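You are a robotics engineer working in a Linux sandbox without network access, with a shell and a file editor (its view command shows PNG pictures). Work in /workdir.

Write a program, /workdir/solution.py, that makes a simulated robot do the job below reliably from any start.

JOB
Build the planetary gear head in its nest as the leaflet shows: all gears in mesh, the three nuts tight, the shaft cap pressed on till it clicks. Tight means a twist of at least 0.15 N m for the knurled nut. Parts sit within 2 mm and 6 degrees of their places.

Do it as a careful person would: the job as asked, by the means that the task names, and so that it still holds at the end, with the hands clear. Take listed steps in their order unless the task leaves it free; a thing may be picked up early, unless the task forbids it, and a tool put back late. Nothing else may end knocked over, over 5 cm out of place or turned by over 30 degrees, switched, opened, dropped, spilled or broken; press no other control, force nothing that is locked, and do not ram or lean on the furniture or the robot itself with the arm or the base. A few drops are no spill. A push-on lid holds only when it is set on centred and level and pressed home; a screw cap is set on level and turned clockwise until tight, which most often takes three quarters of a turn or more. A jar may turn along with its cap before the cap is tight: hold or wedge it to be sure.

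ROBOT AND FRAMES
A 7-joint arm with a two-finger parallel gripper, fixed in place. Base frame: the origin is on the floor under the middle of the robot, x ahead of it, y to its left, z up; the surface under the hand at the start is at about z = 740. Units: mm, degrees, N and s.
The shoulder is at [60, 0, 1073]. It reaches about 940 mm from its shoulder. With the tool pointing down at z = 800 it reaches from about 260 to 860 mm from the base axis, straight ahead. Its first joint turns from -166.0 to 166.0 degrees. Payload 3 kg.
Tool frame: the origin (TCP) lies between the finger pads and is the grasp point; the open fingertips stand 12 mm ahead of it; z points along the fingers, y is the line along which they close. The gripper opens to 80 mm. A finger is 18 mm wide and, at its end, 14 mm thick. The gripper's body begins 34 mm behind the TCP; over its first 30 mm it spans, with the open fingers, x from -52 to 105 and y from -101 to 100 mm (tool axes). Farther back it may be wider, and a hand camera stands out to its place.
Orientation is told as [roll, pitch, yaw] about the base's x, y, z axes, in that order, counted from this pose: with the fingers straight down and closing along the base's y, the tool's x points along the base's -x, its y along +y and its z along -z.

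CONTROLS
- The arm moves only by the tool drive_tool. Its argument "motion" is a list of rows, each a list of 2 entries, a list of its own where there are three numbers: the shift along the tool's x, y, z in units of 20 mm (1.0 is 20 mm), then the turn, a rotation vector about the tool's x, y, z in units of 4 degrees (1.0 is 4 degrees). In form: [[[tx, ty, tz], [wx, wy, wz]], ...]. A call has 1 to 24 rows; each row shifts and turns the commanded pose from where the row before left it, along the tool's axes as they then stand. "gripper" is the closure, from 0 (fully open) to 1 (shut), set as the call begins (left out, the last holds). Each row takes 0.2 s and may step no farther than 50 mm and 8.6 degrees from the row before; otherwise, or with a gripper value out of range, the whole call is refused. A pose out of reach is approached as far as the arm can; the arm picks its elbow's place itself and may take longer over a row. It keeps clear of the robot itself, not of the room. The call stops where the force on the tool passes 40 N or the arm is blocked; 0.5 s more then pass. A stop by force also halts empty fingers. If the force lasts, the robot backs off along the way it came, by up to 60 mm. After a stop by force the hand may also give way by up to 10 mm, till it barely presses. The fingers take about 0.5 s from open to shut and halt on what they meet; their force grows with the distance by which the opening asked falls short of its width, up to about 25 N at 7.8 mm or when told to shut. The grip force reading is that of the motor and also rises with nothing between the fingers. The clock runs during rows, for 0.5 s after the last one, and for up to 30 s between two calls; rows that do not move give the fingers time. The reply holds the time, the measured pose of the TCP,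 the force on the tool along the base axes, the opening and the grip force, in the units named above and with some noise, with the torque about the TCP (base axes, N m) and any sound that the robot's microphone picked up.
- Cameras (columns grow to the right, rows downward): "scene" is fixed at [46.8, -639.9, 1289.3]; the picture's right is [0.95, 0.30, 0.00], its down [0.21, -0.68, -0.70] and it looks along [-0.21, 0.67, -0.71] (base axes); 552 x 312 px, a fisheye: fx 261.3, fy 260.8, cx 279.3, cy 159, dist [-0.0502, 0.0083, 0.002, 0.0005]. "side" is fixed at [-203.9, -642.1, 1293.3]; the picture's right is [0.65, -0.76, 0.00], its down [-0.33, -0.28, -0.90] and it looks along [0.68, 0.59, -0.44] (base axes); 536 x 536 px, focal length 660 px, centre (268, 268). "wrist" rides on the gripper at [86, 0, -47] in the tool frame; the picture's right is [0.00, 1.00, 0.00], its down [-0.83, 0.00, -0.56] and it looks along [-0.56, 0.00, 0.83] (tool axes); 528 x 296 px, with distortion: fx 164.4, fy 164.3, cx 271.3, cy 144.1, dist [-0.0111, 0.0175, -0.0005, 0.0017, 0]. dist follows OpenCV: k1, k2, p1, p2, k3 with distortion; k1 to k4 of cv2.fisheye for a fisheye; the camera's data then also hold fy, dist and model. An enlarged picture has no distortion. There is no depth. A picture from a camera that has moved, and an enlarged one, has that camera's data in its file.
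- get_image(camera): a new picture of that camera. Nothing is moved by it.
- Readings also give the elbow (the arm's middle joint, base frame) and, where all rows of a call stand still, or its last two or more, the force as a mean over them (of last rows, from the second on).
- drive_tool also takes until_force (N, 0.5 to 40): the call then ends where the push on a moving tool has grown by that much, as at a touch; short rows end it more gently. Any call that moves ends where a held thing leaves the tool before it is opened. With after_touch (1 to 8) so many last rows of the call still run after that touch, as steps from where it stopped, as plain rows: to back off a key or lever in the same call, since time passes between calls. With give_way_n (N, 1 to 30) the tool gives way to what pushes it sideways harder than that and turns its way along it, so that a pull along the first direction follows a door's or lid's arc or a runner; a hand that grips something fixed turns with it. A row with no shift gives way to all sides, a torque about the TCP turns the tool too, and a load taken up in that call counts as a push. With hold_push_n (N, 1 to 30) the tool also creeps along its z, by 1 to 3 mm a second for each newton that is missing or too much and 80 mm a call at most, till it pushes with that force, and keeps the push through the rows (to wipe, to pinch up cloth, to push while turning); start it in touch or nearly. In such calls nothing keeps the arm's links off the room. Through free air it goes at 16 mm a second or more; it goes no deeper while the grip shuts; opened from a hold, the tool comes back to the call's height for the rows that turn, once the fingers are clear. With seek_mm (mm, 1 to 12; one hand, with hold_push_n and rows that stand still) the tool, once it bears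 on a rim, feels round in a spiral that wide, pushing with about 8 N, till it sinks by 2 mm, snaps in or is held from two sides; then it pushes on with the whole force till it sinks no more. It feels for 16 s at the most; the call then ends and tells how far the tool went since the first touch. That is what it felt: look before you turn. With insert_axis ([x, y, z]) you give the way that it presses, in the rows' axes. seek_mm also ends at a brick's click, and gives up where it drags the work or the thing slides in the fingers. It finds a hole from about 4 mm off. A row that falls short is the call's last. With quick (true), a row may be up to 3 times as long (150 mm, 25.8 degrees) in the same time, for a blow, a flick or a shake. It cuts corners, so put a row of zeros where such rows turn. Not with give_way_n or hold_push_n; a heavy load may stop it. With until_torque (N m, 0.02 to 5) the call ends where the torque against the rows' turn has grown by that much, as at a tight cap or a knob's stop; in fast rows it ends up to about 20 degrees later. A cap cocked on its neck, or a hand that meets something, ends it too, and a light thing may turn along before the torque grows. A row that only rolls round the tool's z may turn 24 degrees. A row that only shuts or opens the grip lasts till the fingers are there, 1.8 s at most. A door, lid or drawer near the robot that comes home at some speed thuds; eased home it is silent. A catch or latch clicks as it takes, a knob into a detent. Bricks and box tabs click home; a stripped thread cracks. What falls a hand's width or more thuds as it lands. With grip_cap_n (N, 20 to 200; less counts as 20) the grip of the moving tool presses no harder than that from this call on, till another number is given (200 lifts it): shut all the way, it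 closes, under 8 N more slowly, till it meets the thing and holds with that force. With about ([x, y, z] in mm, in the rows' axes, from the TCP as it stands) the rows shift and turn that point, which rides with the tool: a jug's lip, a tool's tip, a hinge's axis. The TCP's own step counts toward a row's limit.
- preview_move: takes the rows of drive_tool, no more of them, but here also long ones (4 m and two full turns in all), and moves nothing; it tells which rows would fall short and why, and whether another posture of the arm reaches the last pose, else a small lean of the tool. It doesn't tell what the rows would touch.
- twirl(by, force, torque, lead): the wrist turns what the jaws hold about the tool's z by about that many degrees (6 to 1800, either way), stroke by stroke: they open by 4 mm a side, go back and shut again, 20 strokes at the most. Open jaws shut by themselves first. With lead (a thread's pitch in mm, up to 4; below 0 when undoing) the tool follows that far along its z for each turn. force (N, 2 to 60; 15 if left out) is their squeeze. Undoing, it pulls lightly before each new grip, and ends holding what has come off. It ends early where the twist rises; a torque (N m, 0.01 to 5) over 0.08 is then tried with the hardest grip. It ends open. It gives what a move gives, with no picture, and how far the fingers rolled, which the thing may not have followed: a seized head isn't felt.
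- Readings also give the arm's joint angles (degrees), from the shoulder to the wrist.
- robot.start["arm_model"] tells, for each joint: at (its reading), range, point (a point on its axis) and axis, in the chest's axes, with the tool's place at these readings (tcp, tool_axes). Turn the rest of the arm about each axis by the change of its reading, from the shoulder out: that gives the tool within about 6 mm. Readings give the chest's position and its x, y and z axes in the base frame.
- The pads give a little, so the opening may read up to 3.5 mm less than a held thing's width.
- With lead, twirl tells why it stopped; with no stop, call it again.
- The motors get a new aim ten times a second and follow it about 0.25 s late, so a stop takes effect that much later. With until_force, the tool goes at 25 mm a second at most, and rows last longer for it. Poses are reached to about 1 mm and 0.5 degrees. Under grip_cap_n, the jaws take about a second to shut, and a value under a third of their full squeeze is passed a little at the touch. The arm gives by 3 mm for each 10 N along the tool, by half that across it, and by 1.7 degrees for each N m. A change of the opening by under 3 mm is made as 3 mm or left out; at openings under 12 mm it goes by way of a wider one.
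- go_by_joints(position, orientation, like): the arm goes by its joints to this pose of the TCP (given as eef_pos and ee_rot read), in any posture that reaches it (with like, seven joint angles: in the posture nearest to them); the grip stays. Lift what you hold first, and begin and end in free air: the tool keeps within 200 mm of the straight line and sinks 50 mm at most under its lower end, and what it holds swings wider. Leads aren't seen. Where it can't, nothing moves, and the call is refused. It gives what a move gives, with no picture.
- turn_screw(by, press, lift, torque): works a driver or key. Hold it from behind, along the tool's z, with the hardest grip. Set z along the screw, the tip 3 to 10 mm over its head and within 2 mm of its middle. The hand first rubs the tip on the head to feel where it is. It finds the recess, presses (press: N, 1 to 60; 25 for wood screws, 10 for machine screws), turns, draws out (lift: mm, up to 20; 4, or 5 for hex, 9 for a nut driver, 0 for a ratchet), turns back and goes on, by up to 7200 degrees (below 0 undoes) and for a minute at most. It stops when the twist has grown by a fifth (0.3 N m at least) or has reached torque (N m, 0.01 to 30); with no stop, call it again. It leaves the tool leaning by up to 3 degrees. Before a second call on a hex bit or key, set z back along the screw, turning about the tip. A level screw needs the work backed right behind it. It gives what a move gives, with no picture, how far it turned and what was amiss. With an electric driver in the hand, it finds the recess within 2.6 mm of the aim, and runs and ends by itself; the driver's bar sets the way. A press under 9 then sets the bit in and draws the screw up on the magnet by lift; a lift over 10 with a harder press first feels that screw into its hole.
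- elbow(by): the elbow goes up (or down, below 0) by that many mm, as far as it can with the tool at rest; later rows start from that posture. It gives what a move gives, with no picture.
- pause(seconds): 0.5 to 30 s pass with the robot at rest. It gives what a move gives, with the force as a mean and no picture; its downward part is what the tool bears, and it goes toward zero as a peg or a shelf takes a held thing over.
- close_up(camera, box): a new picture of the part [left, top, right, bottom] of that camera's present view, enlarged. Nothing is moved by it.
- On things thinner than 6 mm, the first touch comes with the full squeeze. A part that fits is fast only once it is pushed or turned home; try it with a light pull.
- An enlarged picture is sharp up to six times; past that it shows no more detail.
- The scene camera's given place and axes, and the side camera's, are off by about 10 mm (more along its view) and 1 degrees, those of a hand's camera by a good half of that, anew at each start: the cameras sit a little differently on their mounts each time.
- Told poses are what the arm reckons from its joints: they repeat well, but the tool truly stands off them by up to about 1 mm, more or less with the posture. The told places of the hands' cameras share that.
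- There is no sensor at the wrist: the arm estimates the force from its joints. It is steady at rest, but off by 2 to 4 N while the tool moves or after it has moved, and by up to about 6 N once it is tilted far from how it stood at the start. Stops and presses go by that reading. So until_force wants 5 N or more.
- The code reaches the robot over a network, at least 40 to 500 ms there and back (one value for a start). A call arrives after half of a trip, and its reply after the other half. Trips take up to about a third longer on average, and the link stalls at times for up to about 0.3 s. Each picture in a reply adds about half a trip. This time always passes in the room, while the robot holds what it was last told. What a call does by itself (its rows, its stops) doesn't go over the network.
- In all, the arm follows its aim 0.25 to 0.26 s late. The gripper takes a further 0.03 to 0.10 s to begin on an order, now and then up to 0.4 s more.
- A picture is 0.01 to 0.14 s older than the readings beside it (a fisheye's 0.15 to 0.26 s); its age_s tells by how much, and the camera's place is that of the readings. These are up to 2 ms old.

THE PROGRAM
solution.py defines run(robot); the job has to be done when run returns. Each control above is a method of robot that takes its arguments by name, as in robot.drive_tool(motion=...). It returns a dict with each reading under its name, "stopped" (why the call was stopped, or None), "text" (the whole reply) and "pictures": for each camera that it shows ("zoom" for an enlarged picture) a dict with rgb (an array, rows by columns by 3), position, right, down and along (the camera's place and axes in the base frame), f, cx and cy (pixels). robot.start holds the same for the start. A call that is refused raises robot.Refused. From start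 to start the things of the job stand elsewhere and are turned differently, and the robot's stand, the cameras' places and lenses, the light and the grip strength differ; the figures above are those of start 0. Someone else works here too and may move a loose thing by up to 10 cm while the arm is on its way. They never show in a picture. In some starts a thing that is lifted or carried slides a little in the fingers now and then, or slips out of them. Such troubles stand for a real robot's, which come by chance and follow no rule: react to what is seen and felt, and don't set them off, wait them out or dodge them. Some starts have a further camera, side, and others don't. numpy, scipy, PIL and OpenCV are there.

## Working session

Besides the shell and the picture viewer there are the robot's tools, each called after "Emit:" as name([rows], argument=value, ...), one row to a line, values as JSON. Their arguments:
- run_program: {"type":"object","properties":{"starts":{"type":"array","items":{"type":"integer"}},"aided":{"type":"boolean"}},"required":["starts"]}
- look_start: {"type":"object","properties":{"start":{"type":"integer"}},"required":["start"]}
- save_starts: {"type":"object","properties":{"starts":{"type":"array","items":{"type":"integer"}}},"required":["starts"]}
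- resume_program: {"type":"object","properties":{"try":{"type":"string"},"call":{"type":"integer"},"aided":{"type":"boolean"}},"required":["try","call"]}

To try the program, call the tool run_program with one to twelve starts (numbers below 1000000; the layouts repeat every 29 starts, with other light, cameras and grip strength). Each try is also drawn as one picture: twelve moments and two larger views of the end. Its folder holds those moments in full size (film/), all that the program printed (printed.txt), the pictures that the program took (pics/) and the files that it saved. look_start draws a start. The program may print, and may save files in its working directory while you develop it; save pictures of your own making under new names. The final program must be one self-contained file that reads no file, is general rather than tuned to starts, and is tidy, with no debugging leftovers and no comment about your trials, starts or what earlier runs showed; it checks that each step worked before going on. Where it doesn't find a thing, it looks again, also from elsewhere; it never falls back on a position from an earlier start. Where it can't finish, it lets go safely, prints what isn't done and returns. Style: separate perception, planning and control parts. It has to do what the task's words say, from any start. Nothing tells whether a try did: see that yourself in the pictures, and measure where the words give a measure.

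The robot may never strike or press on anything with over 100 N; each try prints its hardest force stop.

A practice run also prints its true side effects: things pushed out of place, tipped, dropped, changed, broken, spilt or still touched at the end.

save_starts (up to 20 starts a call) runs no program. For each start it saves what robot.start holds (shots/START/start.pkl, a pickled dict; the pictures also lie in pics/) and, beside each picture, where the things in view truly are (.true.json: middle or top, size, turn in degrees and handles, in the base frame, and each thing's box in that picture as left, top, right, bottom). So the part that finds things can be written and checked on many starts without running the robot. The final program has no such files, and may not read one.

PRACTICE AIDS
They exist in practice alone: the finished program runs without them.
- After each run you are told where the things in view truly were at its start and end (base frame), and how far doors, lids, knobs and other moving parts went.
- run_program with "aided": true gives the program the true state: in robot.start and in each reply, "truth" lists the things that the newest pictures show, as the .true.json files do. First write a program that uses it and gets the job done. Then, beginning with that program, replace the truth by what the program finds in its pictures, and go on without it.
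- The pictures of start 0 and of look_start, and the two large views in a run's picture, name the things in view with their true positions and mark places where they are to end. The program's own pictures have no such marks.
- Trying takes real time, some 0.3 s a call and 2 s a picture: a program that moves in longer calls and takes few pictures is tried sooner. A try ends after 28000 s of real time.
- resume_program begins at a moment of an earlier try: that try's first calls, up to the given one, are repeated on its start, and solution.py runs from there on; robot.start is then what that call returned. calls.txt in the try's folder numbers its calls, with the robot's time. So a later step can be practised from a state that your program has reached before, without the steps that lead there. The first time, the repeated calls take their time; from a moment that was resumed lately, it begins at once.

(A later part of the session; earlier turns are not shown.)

Emit:
run_program(starts=[2,4,7,8,9,12,13,14,15,17,21,27])

```text
start 2: the program ran to its end; ended at 111 s after 97 calls; force stops 0; side effects: none; picture: runs/025_start2/film.png
truly, at the start (base frame, mm): output flange middle [334.0, 132.0, 776.0], turned -68.0 degrees; gear head bearing middle [554.0, 486.0, 745.0], turned 84.0 degrees; gear head bearing middle [330.0, 36.0, 745.0], turned -165.0 degrees; output carrier middle [490.0, 93.0, 759.0], turned 80.0 degrees; stage carrier middle [427.0, -136.0, 755.0], turned 56.0 degrees; tall ring gear middle [713.0, 295.0, 755.0], turned 132.0 degrees; short ring gear middle [595.0, -147.0, 749.0], turned -166.0 degrees; steel planet gear middle [582.0, 230.0, 746.0], turned 178.0 degrees; steel planet gear middle [639.0, 396.0,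 746.0], turned -51.0 degrees; steel planet gear middle [538.0, 376.0, 746.0], turned -75.0 degrees; nylon planet gear middle [387.0, -347.0, 746.0], turned -95.0 degrees; nylon planet gear middle [589.0, -11.0, 746.0], turned 125.0 degrees; nylon planet gear middle [472.0, -260.0, 746.0], turned 73.0 degrees; input pinion middle [376.0, -36.0, 763.0], turned -67.0 degrees; input flange middle [623.0, -288.0, 749.0], turned 57.0 degrees; knurled nut middle [318.0, -166.0, 748.0], turned 107.0 degrees
truly, at the end (base frame, mm): output flange middle [334.0, 132.0, 776.0], turned -68.0 degrees; gear head bearing middle [554.0, 486.0, 745.0], turned 84.0 degrees; gear head bearing middle [330.0, 36.0, 745.0], turned -165.0 degrees; output carrier middle [490.0, 93.0, 759.0], turned 80.0 degrees; stage carrier middle [427.0, -136.0, 755.0], turned 56.0 degrees; tall ring gear middle [713.0, 295.0, 755.0], turned 132.0 degrees; short ring gear middle [595.0, -147.0, 749.0], turned -166.0 degrees; steel planet gear middle [582.0, 230.0, 746.0], turned 178.0 degrees; steel planet gear middle [639.0, 396.0, 746.0], turned -51.0 degrees; steel planet gear middle [538.0, 376.0, 746.0], turned -75.0 degrees; nylon planet gear middle [387.0, -347.0, 746.0], turned -95.0 degrees; nylon planet gear middle [589.0, -11.0, 746.0], turned 125.0 degrees; nylon planet gear middle [472.0, -260.0, 746.0], turned 73.0 degrees; input pinion middle [376.0, -36.0, 763.0], turned -67.0 degrees; input flange middle [623.0, -288.0, 749.0], turned 57.0 degrees; knurled nut middle [318.0, -166.0, 748.0], turned 107.0 degrees

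start 4: the program ran to its end; ended at 134 s after 111 calls; force stops 0; side effects: none; picture: runs/025_start4/film.png
truly, at the start (base frame, mm): output flange middle [288.0, 475.0, 776.0], turned 123.0 degrees; gear head bearing middle [261.0, 582.0, 745.0], turned 126.0 degrees; gear head bearing middle [452.0, 643.0, 745.0], turned -3.0 degrees; output carrier middle [384.0, 335.0, 778.0], turned 142.0 degrees; stage carrier middle [610.0, 377.0, 755.0], turned -55.0 degrees; tall ring gear middle [163.0, 818.0, 755.0], turned 81.0 degrees; short ring gear middle [519.0, 447.0, 749.0], turned -68.0 degrees; steel planet gear middle [157.0, 542.0, 746.0], turned -177.0 degrees; steel planet gear middle [167.0, 472.0, 746.0], turned -150.0 degrees; steel planet gear middle [58.0, 614.0, 746.0], turned -169.0 degrees; nylon planet gear middle [639.0, 86.0, 746.0], turned -79.0 degrees; nylon planet gear middle [438.0, 285.0, 746.0], turned 48.0 degrees; nylon planet gear middle [844.0, 147.0, 746.0], turned -132.0 degrees; input pinion middle [697.0, 150.0, 763.0], turned 132.0 degrees; input flange middle [645.0, 249.0, 749.0], turned -177.0 degrees; knurled nut middle [472.0, 66.0, 748.0], turned -78.0 degrees
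truly, at the end (base frame, mm): output flange middle [288.0, 475.0, 776.0], turned 123.0 degrees; gear head bearing middle [261.0, 582.0, 745.0], turned 126.0 degrees; gear head bearing middle [452.0, 643.0, 745.0], turned -3.0 degrees; output carrier middle [384.0, 335.0, 778.0], turned 142.0 degrees; stage carrier middle [610.0, 377.0, 755.0], turned -55.0 degrees; tall ring gear middle [163.0, 818.0, 755.0], turned 81.0 degrees; short ring gear middle [519.0, 447.0, 749.0], turned -68.0 degrees; steel planet gear middle [157.0, 542.0, 746.0], turned -177.0 degrees; steel planet gear middle [167.0, 472.0, 746.0], turned -150.0 degrees; steel planet gear middle [58.0, 614.0, 746.0], turned -169.0 degrees; nylon planet gear middle [639.0, 86.0, 746.0], turned -79.0 degrees; nylon planet gear middle [438.0, 285.0, 746.0], turned 48.0 degrees; nylon planet gear middle [844.0, 147.0, 746.0], turned -132.0 degrees; input pinion middle [697.0, 150.0, 763.0], turned 132.0 degrees; input flange middle [645.0, 249.0, 749.0], turned -177.0 degrees; knurled nut middle [472.0, 66.0, 748.0], turned -78.0 degrees

start 7: the program ran to its end; ended at 94 s after 87 calls; force stops 0; side effects: none; picture: runs/025_start7/film.png
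truly, at the start (base frame, mm): output flange middle [424.0, 385.0, 776.0], turned 14.0 degrees; gear head bearing middle [582.0, 347.0, 745.0], turned -141.0 degrees; gear head bearing middle [347.0, 200.0, 745.0], turned 15.0 degrees; output carrier middle [651.0, 18.0, 772.0], turned -85.0 degrees; stage carrier middle [502.0, -233.0, 755.0], turned -166.0 degrees; tall ring gear middle [558.0, 235.0, 755.0], turned -25.0 degrees; short ring gear middle [376.0, -58.0, 749.0], turned -105.0 degrees; steel planet gear middle [397.0, 39.0, 746.0], turned 22.0 degrees; steel planet gear middle [653.0, 229.0, 746.0], turned 171.0 degrees; steel planet gear middle [651.0, 482.0, 746.0], turned -91.0 degrees; nylon planet gear middle [571.0, -352.0, 746.0], turned 103.0 degrees; nylon planet gear middle [645.0, -521.0, 746.0], turned 172.0 degrees; nylon planet gear middle [352.0, -196.0, 746.0], turned -164.0 degrees; input pinion middle [643.0, -206.0, 763.0], turned 19.0 degrees; input flange middle [546.0, -122.0, 749.0], turned -82.0 degrees; knurled nut middle [525.0, -332.0, 748.0], turned -65.0 degrees
truly, at the end (base frame, mm): output flange middle [424.0, 385.0, 776.0], turned 14.0 degrees; gear head bearing middle [582.0, 347.0, 745.0], turned -141.0 degrees; gear head bearing middle [347.0, 200.0, 745.0], turned 15.0 degrees; output carrier middle [651.0, 18.0, 772.0], turned -85.0 degrees; stage carrier middle [502.0, -233.0, 755.0], turned -166.0 degrees; tall ring gear middle [558.0, 235.0, 755.0], turned -25.0 degrees; short ring gear middle [376.0, -58.0, 749.0], turned -105.0 degrees; steel planet gear middle [397.0, 39.0, 746.0], turned 22.0 degrees; steel planet gear middle [653.0, 229.0, 746.0], turned 171.0 degrees; steel planet gear middle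 [651.0, 482.0, 746.0], turned -91.0 degrees; nylon planet gear middle [571.0, -352.0, 746.0], turned 103.0 degrees; nylon planet gear middle [645.0, -521.0, 746.0], turned 172.0 degrees; nylon planet gear middle [352.0, -196.0, 746.0], turned -164.0 degrees; input pinion middle [643.0, -206.0, 763.0], turned 19.0 degrees; input flange middle [546.0, -122.0, 749.0], turned -82.0 degrees; knurled nut middle [525.0, -332.0, 748.0], turned -65.0 degrees

start 8: the program ran to its end; ended at 93 s after 104 calls; force stops 0; side effects: none; picture: runs/025_start8/film.png
truly, at the start (base frame, mm): output flange middle [182.0, 416.0, 776.0], turned -31.0 degrees; gear head bearing middle [8.0, 621.0, 745.0], turned 32.0 degrees; gear head bearing middle [282.0, 475.0, 745.0], turned -88.0 degrees; output carrier middle [351.0, 537.0, 759.0], turned 79.0 degrees; stage carrier middle [217.0, 290.0, 755.0], turned -10.0 degrees; tall ring gear middle [245.0, 622.0, 755.0], turned 58.0 degrees; short ring gear middle [584.0, 321.0, 749.0], turned -44.0 degrees; steel planet gear middle [246.0, 814.0, 746.0], turned 112.0 degrees; steel planet gear middle [140.0, 567.0, 746.0], turned 10.0 degrees; steel planet gear middle [131.0, 658.0, 746.0], turned 35.0 degrees; nylon planet gear middle [413.0, 368.0, 746.0], turned -12.0 degrees; nylon planet gear middle [637.0, 185.0, 746.0], turned -159.0 degrees; nylon planet gear middle [492.0, 377.0, 746.0], turned -105.0 degrees; input pinion middle [422.0, 488.0, 763.0], turned 49.0 degrees; input flange middle [821.0, 408.0, 749.0], turned 80.0 degrees; knurled nut middle [451.0, 131.0, 748.0], turned 20.0 degrees
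truly, at the end (base frame, mm): output flange middle [182.0, 416.0, 776.0], turned -31.0 degrees; gear head bearing middle [8.0, 621.0, 745.0], turned 32.0 degrees; gear head bearing middle [282.0, 475.0, 745.0], turned -88.0 degrees; output carrier middle [351.0, 537.0, 759.0], turned 79.0 degrees; stage carrier middle [217.0, 290.0, 755.0], turned -10.0 degrees; tall ring gear middle [245.0, 622.0, 755.0], turned 58.0 degrees; short ring gear middle [584.0, 321.0, 749.0], turned -44.0 degrees; steel planet gear middle [246.0, 814.0, 746.0], turned 112.0 degrees; steel planet gear middle [140.0, 567.0, 746.0], turned 10.0 degrees; steel planet gear middle [131.0, 658.0, 746.0], turned 35.0 degrees; nylon planet gear middle [413.0, 368.0, 746.0], turned -12.0 degrees; nylon planet gear middle [637.0, 185.0, 746.0], turned -159.0 degrees; nylon planet gear middle [492.0, 377.0, 746.0], turned -105.0 degrees; input pinion middle [422.0, 488.0, 763.0], turned 49.0 degrees; input flange middle [821.0, 408.0, 749.0], turned 80.0 degrees; knurled nut middle [451.0, 131.0, 748.0], turned 20.0 degrees

start 9: the program ran to its end; ended at 117 s after 99 calls; force stops 0; side effects: none; picture: runs/025_start9/film.png
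truly, at the start (base frame, mm): output flange middle [150.0, 468.0, 776.0], turned 74.0 degrees; gear head bearing middle [410.0, 557.0, 745.0], turned 134.0 degrees; gear head bearing middle [323.0, 555.0, 745.0], turned -8.0 degrees; output carrier middle [252.0, 552.0, 772.0], turned 131.0 degrees; stage carrier middle [372.0, 324.0, 755.0], turned 115.0 degrees; tall ring gear middle [295.0, 693.0, 755.0], turned 141.0 degrees; short ring gear middle [512.0, 443.0, 749.0], turned 57.0 degrees; steel planet gear middle [332.0, 794.0, 746.0], turned -104.0 degrees; steel planet gear middle [430.0, 670.0, 746.0], turned 75.0 degrees; steel planet gear middle [510.0, 592.0, 746.0], turned 125.0 degrees; nylon planet gear middle [574.0, 263.0, 746.0], turned 10.0 degrees; nylon planet gear middle [413.0, 190.0, 746.0], turned 108.0 degrees; nylon planet gear middle [549.0, 152.0, 746.0], turned 23.0 degrees; input pinion middle [365.0, 228.0, 763.0], turned -90.0 degrees; input flange middle [767.0, 330.0, 749.0], turned 123.0 degrees; knurled nut middle [534.0, 549.0, 748.0], turned -17.0 degrees
truly, at the end (base frame, mm): output flange middle [150.0, 468.0, 776.0], turned 74.0 degrees; gear head bearing middle [410.0, 557.0, 745.0], turned 134.0 degrees; gear head bearing middle [323.0, 555.0, 745.0], turned -8.0 degrees; output carrier middle [252.0, 552.0, 772.0], turned 131.0 degrees; stage carrier middle [372.0, 324.0, 755.0], turned 115.0 degrees; tall ring gear middle [295.0, 693.0, 755.0], turned 141.0 degrees; short ring gear middle [512.0, 443.0, 749.0], turned 57.0 degrees; steel planet gear middle [332.0, 794.0, 746.0], turned -104.0 degrees; steel planet gear middle [430.0, 670.0, 746.0], turned 75.0 degrees; steel planet gear middle [510.0, 592.0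, 746.0], turned 125.0 degrees; nylon planet gear middle [574.0, 263.0, 746.0], turned 10.0 degrees; nylon planet gear middle [413.0, 190.0, 746.0], turned 108.0 degrees; nylon planet gear middle [549.0, 152.0, 746.0], turned 23.0 degrees; input pinion middle [365.0, 228.0, 763.0], turned -90.0 degrees; input flange middle [767.0, 330.0, 749.0], turned 123.0 degrees; knurled nut middle [534.0, 549.0, 748.0], turned -17.0 degrees

start 12: the program ran to its end; ended at 138 s after 103 calls; force stops 0; side effects: none; picture: runs/025_start12/film.png
truly, at the start (base frame, mm): output flange middle [417.0, 303.0, 776.0], turned 130.0 degrees; gear head bearing middle [653.0, -5.0, 745.0], turned -63.0 degrees; gear head bearing middle [528.0, 312.0, 745.0], turned -105.0 degrees; output carrier middle [488.0, 510.0, 772.0], turned -27.0 degrees; stage carrier middle [545.0, -70.0, 755.0], turned 85.0 degrees; tall ring gear middle [740.0, 361.0, 755.0], turned 14.0 degrees; short ring gear middle [615.0, -205.0, 749.0], turned 144.0 degrees; steel planet gear middle [398.0, 411.0, 746.0], turned -46.0 degrees; steel planet gear middle [547.0, 147.0, 746.0], turned -144.0 degrees; steel planet gear middle [632.0, 264.0, 746.0], turned 47.0 degrees; nylon planet gear middle [338.0, -62.0, 746.0], turned 73.0 degrees; nylon planet gear middle [473.0, -393.0, 746.0], turned 129.0 degrees; nylon planet gear middle [497.0, -474.0, 746.0], turned 63.0 degrees; input pinion middle [792.0, -256.0, 763.0], turned 130.0 degrees; input flange middle [345.0, -289.0, 749.0], turned 130.0 degrees; knurled nut middle [791.0, -415.0, 748.0], turned 28.0 degrees
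truly, at the end (base frame, mm): output flange middle [417.0, 303.0, 776.0], turned 130.0 degrees; gear head bearing middle [653.0, -5.0, 745.0], turned -63.0 degrees; gear head bearing middle [528.0, 312.0, 745.0], turned -105.0 degrees; output carrier middle [488.0, 510.0, 772.0], turned -27.0 degrees; stage carrier middle [545.0, -70.0, 755.0], turned 85.0 degrees; tall ring gear middle [740.0, 361.0, 755.0], turned 14.0 degrees; short ring gear middle [615.0, -205.0, 749.0], turned 144.0 degrees; steel planet gear middle [398.0, 411.0, 746.0], turned -46.0 degrees; steel planet gear middle [547.0, 147.0, 746.0], turned -144.0 degrees; steel planet gear middle [632.0, 264.0, 746.0], turned 47.0 degrees; nylon planet gear middle [338.0, -62.0, 746.0], turned 73.0 degrees; nylon planet gear middle [473.0, -393.0, 746.0], turned 129.0 degrees; nylon planet gear middle [497.0, -474.0, 746.0], turned 63.0 degrees; input pinion middle [792.0, -256.0, 763.0], turned 130.0 degrees; input flange middle [345.0, -289.0, 749.0], turned 130.0 degrees; knurled nut middle [791.0, -415.0, 748.0], turned 28.0 degrees

start 13: the program ran to its end; ended at 102 s after 98 calls; force stops 0; side effects: none; picture: runs/025_start13/film.png
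truly, at the start (base frame, mm): output flange middle [731.0, 352.0, 776.0], turned 78.0 degrees; gear head bearing middle [413.0, 278.0, 745.0], turned -100.0 degrees; gear head bearing middle [440.0, 430.0, 745.0], turned 149.0 degrees; output carrier middle [357.0, 71.0, 758.0], turned 60.0 degrees; stage carrier middle [513.0, -285.0, 755.0], turned 32.0 degrees; tall ring gear middle [334.0, 475.0, 755.0], turned 148.0 degrees; short ring gear middle [587.0, 69.0, 749.0], turned 160.0 degrees; steel planet gear middle [469.0, 279.0, 746.0], turned 63.0 degrees; steel planet gear middle [474.0, 146.0, 746.0], turned -74.0 degrees; steel planet gear middle [527.0, 404.0, 746.0], turned 168.0 degrees; nylon planet gear middle [558.0, -211.0, 746.0], turned -10.0 degrees; nylon planet gear middle [303.0, -58.0, 746.0], turned 67.0 degrees; nylon planet gear middle [398.0, -432.0, 746.0], turned -22.0 degrees; input pinion middle [632.0, -242.0, 763.0], turned -137.0 degrees; input flange middle [444.0, -134.0, 749.0], turned -83.0 degrees; knurled nut middle [305.0, -330.0, 748.0], turned -156.0 degrees
truly, at the end (base frame, mm): output flange middle [731.0, 352.0, 776.0], turned 78.0 degrees; gear head bearing middle [413.0, 278.0, 745.0], turned -100.0 degrees; gear head bearing middle [440.0, 430.0, 745.0], turned 149.0 degrees; output carrier middle [357.0, 71.0, 758.0], turned 60.0 degrees; stage carrier middle [513.0, -285.0, 755.0], turned 32.0 degrees; tall ring gear middle [334.0, 475.0, 755.0], turned 148.0 degrees; short ring gear middle [587.0, 69.0, 749.0], turned 160.0 degrees; steel planet gear middle [469.0, 279.0, 746.0], turned 63.0 degrees; steel planet gear middle [474.0, 146.0, 746.0], turned -74.0 degrees; steel planet gear middle [527.0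, 404.0, 746.0], turned 168.0 degrees; nylon planet gear middle [558.0, -211.0, 746.0], turned -10.0 degrees; nylon planet gear middle [303.0, -58.0, 746.0], turned 67.0 degrees; nylon planet gear middle [398.0, -432.0, 746.0], turned -22.0 degrees; input pinion middle [632.0, -242.0, 763.0], turned -137.0 degrees; input flange middle [444.0, -134.0, 749.0], turned -83.0 degrees; knurled nut middle [305.0, -330.0, 748.0], turned -156.0 degrees

start 14: the program ran to its end; ended at 110 s after 106 calls; force stops 0; side effects: none; picture: runs/025_start14/film.png
truly, at the start (base frame, mm): output flange middle [225.0, 732.0, 776.0], turned 110.0 degrees; gear head bearing middle [134.0, 547.0, 745.0], turned 77.0 degrees; gear head bearing middle [207.0, 595.0, 745.0], turned 55.0 degrees; output carrier middle [314.0, 588.0, 772.0], turned -17.0 degrees; stage carrier middle [288.0, 301.0, 755.0], turned 129.0 degrees; tall ring gear middle [23.0, 709.0, 755.0], turned 123.0 degrees; short ring gear middle [177.0, 364.0, 749.0], turned 49.0 degrees; steel planet gear middle [252.0, 539.0, 746.0], turned -97.0 degrees; steel planet gear middle [28.0, 591.0, 746.0], turned -19.0 degrees; steel planet gear middle [149.0, 666.0, 746.0], turned -95.0 degrees; nylon planet gear middle [672.0, 136.0, 746.0], turned 60.0 degrees; nylon planet gear middle [486.0, 39.0, 746.0], turned -97.0 degrees; nylon planet gear middle [653.0, 234.0, 746.0], turned -35.0 degrees; input pinion middle [403.0, 490.0, 763.0], turned -158.0 degrees; input flange middle [502.0, 163.0, 749.0], turned -117.0 degrees; knurled nut middle [393.0, 405.0, 748.0], turned -150.0 degrees
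truly, at the end (base frame, mm): output flange middle [225.0, 732.0, 776.0], turned 110.0 degrees; gear head bearing middle [134.0, 547.0, 745.0], turned 77.0 degrees; gear head bearing middle [207.0, 595.0, 745.0], turned 55.0 degrees; output carrier middle [314.0, 588.0, 772.0], turned -17.0 degrees; stage carrier middle [288.0, 301.0, 755.0], turned 129.0 degrees; tall ring gear middle [23.0, 709.0, 755.0], turned 123.0 degrees; short ring gear middle [177.0, 364.0, 749.0], turned 49.0 degrees; steel planet gear middle [252.0, 539.0, 746.0], turned -97.0 degrees; steel planet gear middle [28.0, 591.0, 746.0], turned -19.0 degrees; steel planet gear middle [149.0, 666.0, 746.0], turned -95.0 degrees; nylon planet gear middle [672.0, 136.0, 746.0], turned 60.0 degrees; nylon planet gear middle [486.0, 39.0, 746.0], turned -97.0 degrees; nylon planet gear middle [653.0, 234.0, 746.0], turned -35.0 degrees; input pinion middle [403.0, 490.0, 763.0], turned -158.0 degrees; input flange middle [502.0, 163.0, 749.0], turned -117.0 degrees; knurled nut middle [393.0, 405.0, 748.0], turned -150.0 degrees

start 15: the program ran to its end; ended at 38 s after 16 calls; force stops 0; side effects: none; picture: runs/025_start15/film.png
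truly, at the start (base frame, mm): output flange middle [452.0, 588.0, 776.0], turned -145.0 degrees; gear head bearing middle [106.0, 674.0, 745.0], turned 73.0 degrees; gear head bearing middle [281.0, 569.0, 745.0], turned -9.0 degrees; output carrier middle [393.0, 397.0, 778.0], turned -147.0 degrees; stage carrier middle [569.0, 230.0, 755.0], turned -126.0 degrees; tall ring gear middle [205.0, 744.0, 755.0], turned 84.0 degrees; short ring gear middle [537.0, 443.0, 749.0], turned 165.0 degrees; steel planet gear middle [82.0, 799.0, 746.0], turned -26.0 degrees; steel planet gear middle [31.0, 624.0, 746.0], turned -123.0 degrees; steel planet gear middle [185.0, 543.0, 746.0], turned 71.0 degrees; nylon planet gear middle [283.0, 495.0, 746.0], turned -155.0 degrees; nylon planet gear middle [486.0, 183.0, 746.0], turned -109.0 degrees; nylon planet gear middle [414.0, 237.0, 746.0], turned 147.0 degrees; input pinion middle [704.0, 167.0, 763.0], turned 147.0 degrees; input flange middle [684.0, 333.0, 749.0], turned 138.0 degrees; knurled nut middle [439.0, 354.0, 748.0], turned -80.0 degrees
truly, at the end (base frame, mm): output flange middle [452.0, 588.0, 776.0], turned -145.0 degrees; gear head bearing middle [106.0, 674.0, 745.0], turned 73.0 degrees; gear head bearing middle [281.0, 569.0, 745.0], turned -9.0 degrees; output carrier middle [393.0, 397.0, 778.0], turned -147.0 degrees; stage carrier middle [569.0, 230.0, 755.0], turned -126.0 degrees; tall ring gear middle [205.0, 744.0, 755.0], turned 84.0 degrees; short ring gear middle [537.0, 443.0, 749.0], turned 165.0 degrees; steel planet gear middle [82.0, 799.0, 746.0], turned -26.0 degrees; steel planet gear middle [31.0, 624.0, 746.0], turned -123.0 degrees; steel planet gear middle [185.0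, 543.0, 746.0], turned 71.0 degrees; nylon planet gear middle [283.0, 495.0, 746.0], turned -155.0 degrees; nylon planet gear middle [486.0, 183.0, 746.0], turned -109.0 degrees; nylon planet gear middle [414.0, 237.0, 746.0], turned 147.0 degrees; input pinion middle [704.0, 167.0, 763.0], turned 147.0 degrees; input flange middle [684.0, 333.0, 749.0], turned 138.0 degrees; knurled nut middle [439.0, 354.0, 748.0], turned -80.0 degrees

start 17: the program ran to its end; ended at 50 s after 35 calls; force stops 0; side effects: none; picture: runs/025_start17/film.png
truly, at the start (base frame, mm): output flange middle [429.0, 174.0, 776.0], turned -172.0 degrees; gear head bearing middle [388.0, 362.0, 745.0], turned -15.0 degrees; gear head bearing middle [512.0, 571.0, 745.0], turned 24.0 degrees; output carrier middle [638.0, 92.0, 772.0], turned 42.0 degrees; stage carrier middle [350.0, -3.0, 755.0], turned 112.0 degrees; tall ring gear middle [499.0, 407.0, 755.0], turned 143.0 degrees; short ring gear middle [622.0, -42.0, 749.0], turned 88.0 degrees; steel planet gear middle [619.0, 199.0, 746.0], turned -139.0 degrees; steel planet gear middle [633.0, 407.0, 746.0], turned -5.0 degrees; steel planet gear middle [816.0, 443.0, 746.0], turned 146.0 degrees; nylon planet gear middle [367.0, -181.0, 746.0], turned -22.0 degrees; nylon planet gear middle [362.0, -243.0, 746.0], turned 37.0 degrees; nylon planet gear middle [494.0, -181.0, 746.0], turned 165.0 degrees; input pinion middle [539.0, 129.0, 763.0], turned -60.0 degrees; input flange middle [604.0, -196.0, 749.0], turned -77.0 degrees; knurled nut middle [402.0, -104.0, 748.0], turned -24.0 degrees
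truly, at the end (base frame, mm): output flange middle [429.0, 174.0, 776.0], turned -172.0 degrees; gear head bearing middle [388.0, 362.0, 745.0], turned -15.0 degrees; gear head bearing middle [512.0, 571.0, 745.0], turned 24.0 degrees; output carrier middle [638.0, 92.0, 772.0], turned 42.0 degrees; stage carrier middle [350.0, -3.0, 755.0], turned 112.0 degrees; tall ring gear middle [499.0, 407.0, 755.0], turned 143.0 degrees; short ring gear middle [622.0, -42.0, 749.0], turned 88.0 degrees; steel planet gear middle [619.0, 199.0, 746.0], turned -139.0 degrees; steel planet gear middle [633.0, 407.0, 746.0], turned -5.0 degrees; steel planet gear middle [816.0, 443.0, 746.0], turned 146.0 degrees; nylon planet gear middle [367.0, -181.0, 746.0], turned -22.0 degrees; nylon planet gear middle [362.0, -243.0, 746.0], turned 37.0 degrees; nylon planet gear middle [494.0, -181.0, 746.0], turned 165.0 degrees; input pinion middle [539.0, 129.0, 763.0], turned -60.0 degrees; input flange middle [604.0, -196.0, 749.0], turned -77.0 degrees; knurled nut middle [402.0, -104.0, 748.0], turned -24.0 degrees

start 21: the program ran to its end; ended at 105 s after 105 calls; force stops 0; side effects: none; picture: runs/025_start21/film.png
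truly, at the start (base frame, mm): output flange middle [427.0, -66.0, 776.0], turned -139.0 degrees; gear head bearing middle [512.0, 96.0, 745.0], turned -168.0 degrees; gear head bearing middle [542.0, 222.0, 745.0], turned 163.0 degrees; output carrier middle [777.0, 406.0, 772.0], turned -65.0 degrees; stage carrier middle [643.0, 75.0, 755.0], turned -104.0 degrees; tall ring gear middle [662.0, 243.0, 755.0], turned 153.0 degrees; short ring gear middle [493.0, -356.0, 749.0], turned -136.0 degrees; steel planet gear middle [413.0, 227.0, 746.0], turned -46.0 degrees; steel planet gear middle [456.0, 73.0, 746.0], turned 171.0 degrees; steel planet gear middle [671.0, 410.0, 746.0], turned 162.0 degrees; nylon planet gear middle [857.0, -194.0, 746.0], turned 19.0 degrees; nylon planet gear middle [483.0, -188.0, 746.0], turned 52.0 degrees; nylon planet gear middle [808.0, -417.0, 746.0], turned -87.0 degrees; input pinion middle [657.0, -456.0, 763.0], turned -144.0 degrees; input flange middle [643.0, -316.0, 749.0], turned 149.0 degrees; knurled nut middle [615.0, -211.0, 748.0], turned 105.0 degrees
truly, at the end (base frame, mm): output flange middle [427.0, -66.0, 776.0], turned -139.0 degrees; gear head bearing middle [512.0, 96.0, 745.0], turned -168.0 degrees; gear head bearing middle [542.0, 222.0, 745.0], turned 163.0 degrees; output carrier middle [777.0, 406.0, 772.0], turned -65.0 degrees; stage carrier middle [643.0, 75.0, 755.0], turned -104.0 degrees; tall ring gear middle [662.0, 243.0, 755.0], turned 153.0 degrees; short ring gear middle [493.0, -356.0, 749.0], turned -136.0 degrees; steel planet gear middle [413.0, 227.0, 746.0], turned -46.0 degrees; steel planet gear middle [456.0, 73.0, 746.0], turned 171.0 degrees; steel planet gear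 middle [671.0, 410.0, 746.0], turned 162.0 degrees; nylon planet gear middle [857.0, -194.0, 746.0], turned 19.0 degrees; nylon planet gear middle [483.0, -188.0, 746.0], turned 52.0 degrees; nylon planet gear middle [808.0, -417.0, 746.0], turned -87.0 degrees; input pinion middle [657.0, -456.0, 763.0], turned -144.0 degrees; input flange middle [643.0, -316.0, 749.0], turned 149.0 degrees; knurled nut middle [615.0, -211.0, 748.0], turned 105.0 degrees

start 27: the program ran to its end; ended at 106 s after 113 calls; force stops 0; side effects: none; picture: runs/025_start27/film.png
truly, at the start (base frame, mm): output flange middle [710.0, 449.0, 776.0], turned 120.0 degrees; gear head bearing middle [419.0, 339.0, 745.0], turned 80.0 degrees; gear head bearing middle [501.0, 310.0, 745.0], turned -32.0 degrees; output carrier middle [432.0, 214.0, 772.0], turned 68.0 degrees; stage carrier middle [465.0, 6.0, 755.0], turned 108.0 degrees; tall ring gear middle [619.0, 212.0, 755.0], turned -69.0 degrees; short ring gear middle [677.0, -159.0, 749.0], turned 2.0 degrees; steel planet gear middle [749.0, 339.0, 746.0], turned 141.0 degrees; steel planet gear middle [406.0, 444.0, 746.0], turned 0.0 degrees; steel planet gear middle [697.0, 70.0, 746.0], turned 145.0 degrees; nylon planet gear middle [505.0, -178.0, 746.0], turned 65.0 degrees; nylon planet gear middle [623.0, -306.0, 746.0], turned 146.0 degrees; nylon planet gear middle [691.0, -440.0, 746.0], turned 15.0 degrees; input pinion middle [625.0, -80.0, 763.0], turned 45.0 degrees; input flange middle [813.0, -263.0, 749.0], turned 165.0 degrees; knurled nut middle [647.0, 53.0, 748.0], turned -43.0 degrees
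truly, at the end (base frame, mm): output flange middle [710.0, 449.0, 776.0], turned 120.0 degrees; gear head bearing middle [419.0, 339.0, 745.0], turned 80.0 degrees; gear head bearing middle [501.0, 310.0, 745.0], turned -32.0 degrees; output carrier middle [432.0, 214.0, 772.0], turned 68.0 degrees; stage carrier middle [465.0, 6.0, 755.0], turned 108.0 degrees; tall ring gear middle [619.0, 212.0, 755.0], turned -69.0 degrees; short ring gear middle [677.0, -159.0, 749.0], turned 2.0 degrees; steel planet gear middle [749.0, 339.0, 746.0], turned 141.0 degrees; steel planet gear middle [406.0, 444.0, 746.0], turned 0.0 degrees; steel planet gear middle [697.0, 70.0, 746.0], turned 145.0 degrees; nylon planet gear middle [505.0, -178.0, 746.0], turned 65.0 degrees; nylon planet gear middle [623.0, -306.0, 746.0], turned 146.0 degrees; nylon planet gear middle [691.0, -440.0, 746.0], turned 15.0 degrees; input pinion middle [625.0, -80.0, 763.0], turned 45.0 degrees; input flange middle [813.0, -263.0, 749.0], turned 165.0 degrees; knurled nut middle [647.0, 53.0, 748.0], turned -43.0 degrees
```

```bash
cd /workdir; ls; wc -l src/* exp/* tools/*; for s in 15 17; do echo == $s; cat runs/025_start$s/out.txt | tail -30; done
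```

```text
exp
old
pics
runs
shots
solution.py
src
start0
tools
view
   100 src/00_head.py
   156 src/10_shapes.py
   111 src/15_bench.py
   282 src/20_view.py
   141 src/25_find.py
    32 src/30_camera.py
   193 src/40_plan.py
    94 src/50_arm.py
    43 exp/d1.py
   124 exp/e1.py
     7 exp/e2.py
    22 exp/e3.py
    36 exp/e4.py
    35 exp/harness.py
    46 tools/base.py
    10 tools/build.py
    42 tools/cal0.py
     1 tools/cal_s0.npy
    27 tools/dev.py
    11 tools/m2.py
    41 tools/m3.py
    18 tools/m4.py
    12 tools/m5.py
     8 tools/m6.py
    16 tools/m7.py
    30 tools/m8.py
    19 tools/m9.py
    48 tools/meas.py
    13 tools/mont.py
     1 tools/mount0.npy
     7 tools/nests.pkl
    11 tools/overview.py
    15 tools/parts0.py
    42 tools/parts1.py
    12 tools/pix.py
     8 tools/reach.py
    13 tools/sheet.py
    10 tools/showlog.py
    20 tools/t1.py
    16 tools/truths.py
  1873 total
== 15
nest [395.15 462.77 735.40] yaw 45.2 tilt 0.0
mat [-0.5  -0.23  4.78]
    .6 drive n24  t12 [424.1 442.9 978.1] [0.4 0.1 -36.0] F[-1 1 0] w80.0 g0 J7=87 
    .7 drive n7  t14 [424.6 442.7 874.7] [0.3 0.1 -36.0] F[-1 -1 1] w80.0 g0 J7=86 
travel 30 cpu 0.01 J [ 52.   20.6  -1.5 122.7   1.1  36.4  85.7] miss [-0.62  1.02 -0.7 ]
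    .9 drive n17  t19 [416.4 492.0 874.8] [-0.1 -0.2 54.2] F[1 0 1] w80.0 g0 J7=6 
travel 16 cpu 0.01 J [ 40.1  26.1  14.5 114.7 -10.   40.2   6.5] miss [-1.14 -0.06 -0.8 ]
    .11 drive n17  t23 [367.6 484.3 875.2] [-0.6 0.1 144.2] F[1 0 1] w80.0 g0 J7=-72 
travel 16 cpu 0.01 J [ 25.7  24.3  31.9 122.1 -20.8  38.1 -72.4] miss [ 0.06 -1.28 -1.2 ]
    .13 drive n18  t27 [375.2 435.5 874.7] [0.0 0.2 -126.1] F[0 0 0] w80.0 g0 J7=-159 
travel 17 cpu 0.01 J [   4.6   24.5   48.6  128.7  -30.1   38.2 -159. ] miss [ 1.22 -0.16 -0.7 ]
cal [ 3.22  4.46 -0.83 -0.14 -0.91  0.81] [396.54 466.46 740.00] yaw 44.0 tilt 0.0 ['0.87', '0.80', '0.83', '0.90'] cpu 0.5
    [0.02 0.15 0.01] yaw 0.0 tilt 0.0
    [0.27 -0.07 -0.05] yaw 0.0 tilt 0.0
    [-0.09 -0.11 -0.09] yaw 0.0 tilt 0.0
    [-0.08 0.02 0.09] yaw 0.0 tilt 0.0
    .15 drive n24  t33 [422.9 487.7 1111.6] [3.9 -3.0 168.0] F[1 -2 1] w80.0 g0 J7=-105 
   #16 drive n22  t38 [518.4 583.9 1111.6] [1.4 5.4 44.1] F[0 0 0] w80.0 g0 J7=12 out of reach, approached as far as the arm can: row 20 (row 20: the arm is stretched; short by 1.0 mm and 4.0 degrees)
Traceback (most recent call last):
  File "solution.py", line 1189, in run
    try: d.go()
         ~~~~^^
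  File "solution.py", line 1176, in go
    s.travel(tool_pose(transform(b.nest,[170,0,370]),yaw_of(b.nest),-15)); v=s.keep('leaflet',c.whole())
    ~~~~~~~~^^^^^^^^^^^^^^^^^^^^^^^^^^^^^^^^^^^^^^^^^^^^^^^^^^^^^^^^^^^^^
  File "solution.py", line 1155, in travel
    if not s.arm.follow(way): raise Trouble('travel stopped')
                              ^^^^^^^^^^^^^^^^^^^^^^^^^^^^^^^
<run_path>.Trouble: travel stopped

== 17
travel 16 cpu 0.01 J [-53.2  -0.6  64.7 154.2   1.5  25.9 -86.4] miss [ 0.58 -0.18  0.5 ]
    .16 drive n18  t30 [433.1 42.9 873.2] [0.1 0.2 -173.8] F[1 0 0] w80.1 g0 J7=-190 
travel 17 cpu 0.01 J [ -40.4   -7.9   50.2  160.6   14.2   25.  -189.6] miss [ 0.34 -0.07  0.8 ]
cal [  2.15   1.88 -12.54   0.28   0.     0.52] [460.67 50.18 740.00] yaw -0.2 tilt 0.0 ['0.96', '0.96', '0.93', '0.94'] cpu 0.6
    [-0.04 -0.02 0.04] yaw 0.0 tilt 0.0
    [0.06 0.07 0.00] yaw -0.0 tilt 0.0
    [-0.08 -0.16 0.01] yaw -0.0 tilt 0.0
    [-0.02 0.11 0.04] yaw -0.0 tilt 0.0
    .18 drive n24  t36 [503.9 46.7 1109.7] [4.7 -2.6 118.9] F[1 0 0] w80.1 g0 J7=-133 
    .19 drive n19  t40 [630.3 48.7 1110.6] [0.0 15.1 -0.4] F[1 -1 -1] w80.1 g0 J7=-20 
travel 42 cpu 0.01 J [-113.9  -41.2   96.1   91.6   36.    99.   -20.1] miss [ 0.51 -0.88 -0.48]
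leaflet [266.56 -32.71 0.00] yaw -7.6 tilt 0.0 219.0
left 345 of 438 cpu 0.1
    .21 drive n14  t44 [564.3 10.9 986.5] [0.2 20.0 1.3] F[0 0 -1] w80.1 g0 J7=-29 
travel 13 cpu 0.00 J [-107.3  -42.8   96.7  114.2   36.7   85.6  -28.7] miss [ 0.93 -0.6   0.26]
patches 12 cpu 0.23
left 253 of 438 cpu 0.1
   #35 drive n23  t50 [544.3 -371.1 986.0] [1.2 16.9 -70.8] F[-1 0 0] w80.1 g0 J7=-4 out of reach, approached as far as the arm can: row 17 (row 17: joint 1 at its end (1 is at the shoulder); short by 6.0 mm and 1.0 degrees)
Traceback (most recent call last):
  File "solution.py", line 1189, in run
    try: d.go()
         ~~~~^^
  File "solution.py", line 1184, in go
    s.travel(T); v=s.keep('station',c.whole()); t=time.process_time(); ps=new_patches(v,s.mat,b,45); log('patches',len(ps),'cpu %.2f'%(time.process_time()-t))
    ~~~~~~~~^^^
  File "solution.py", line 1155, in travel
    if not s.arm.follow(way): raise Trouble('travel stopped')
                              ^^^^^^^^^^^^^^^^^^^^^^^^^^^^^^^
<run_path>.Trouble: travel stopped
```

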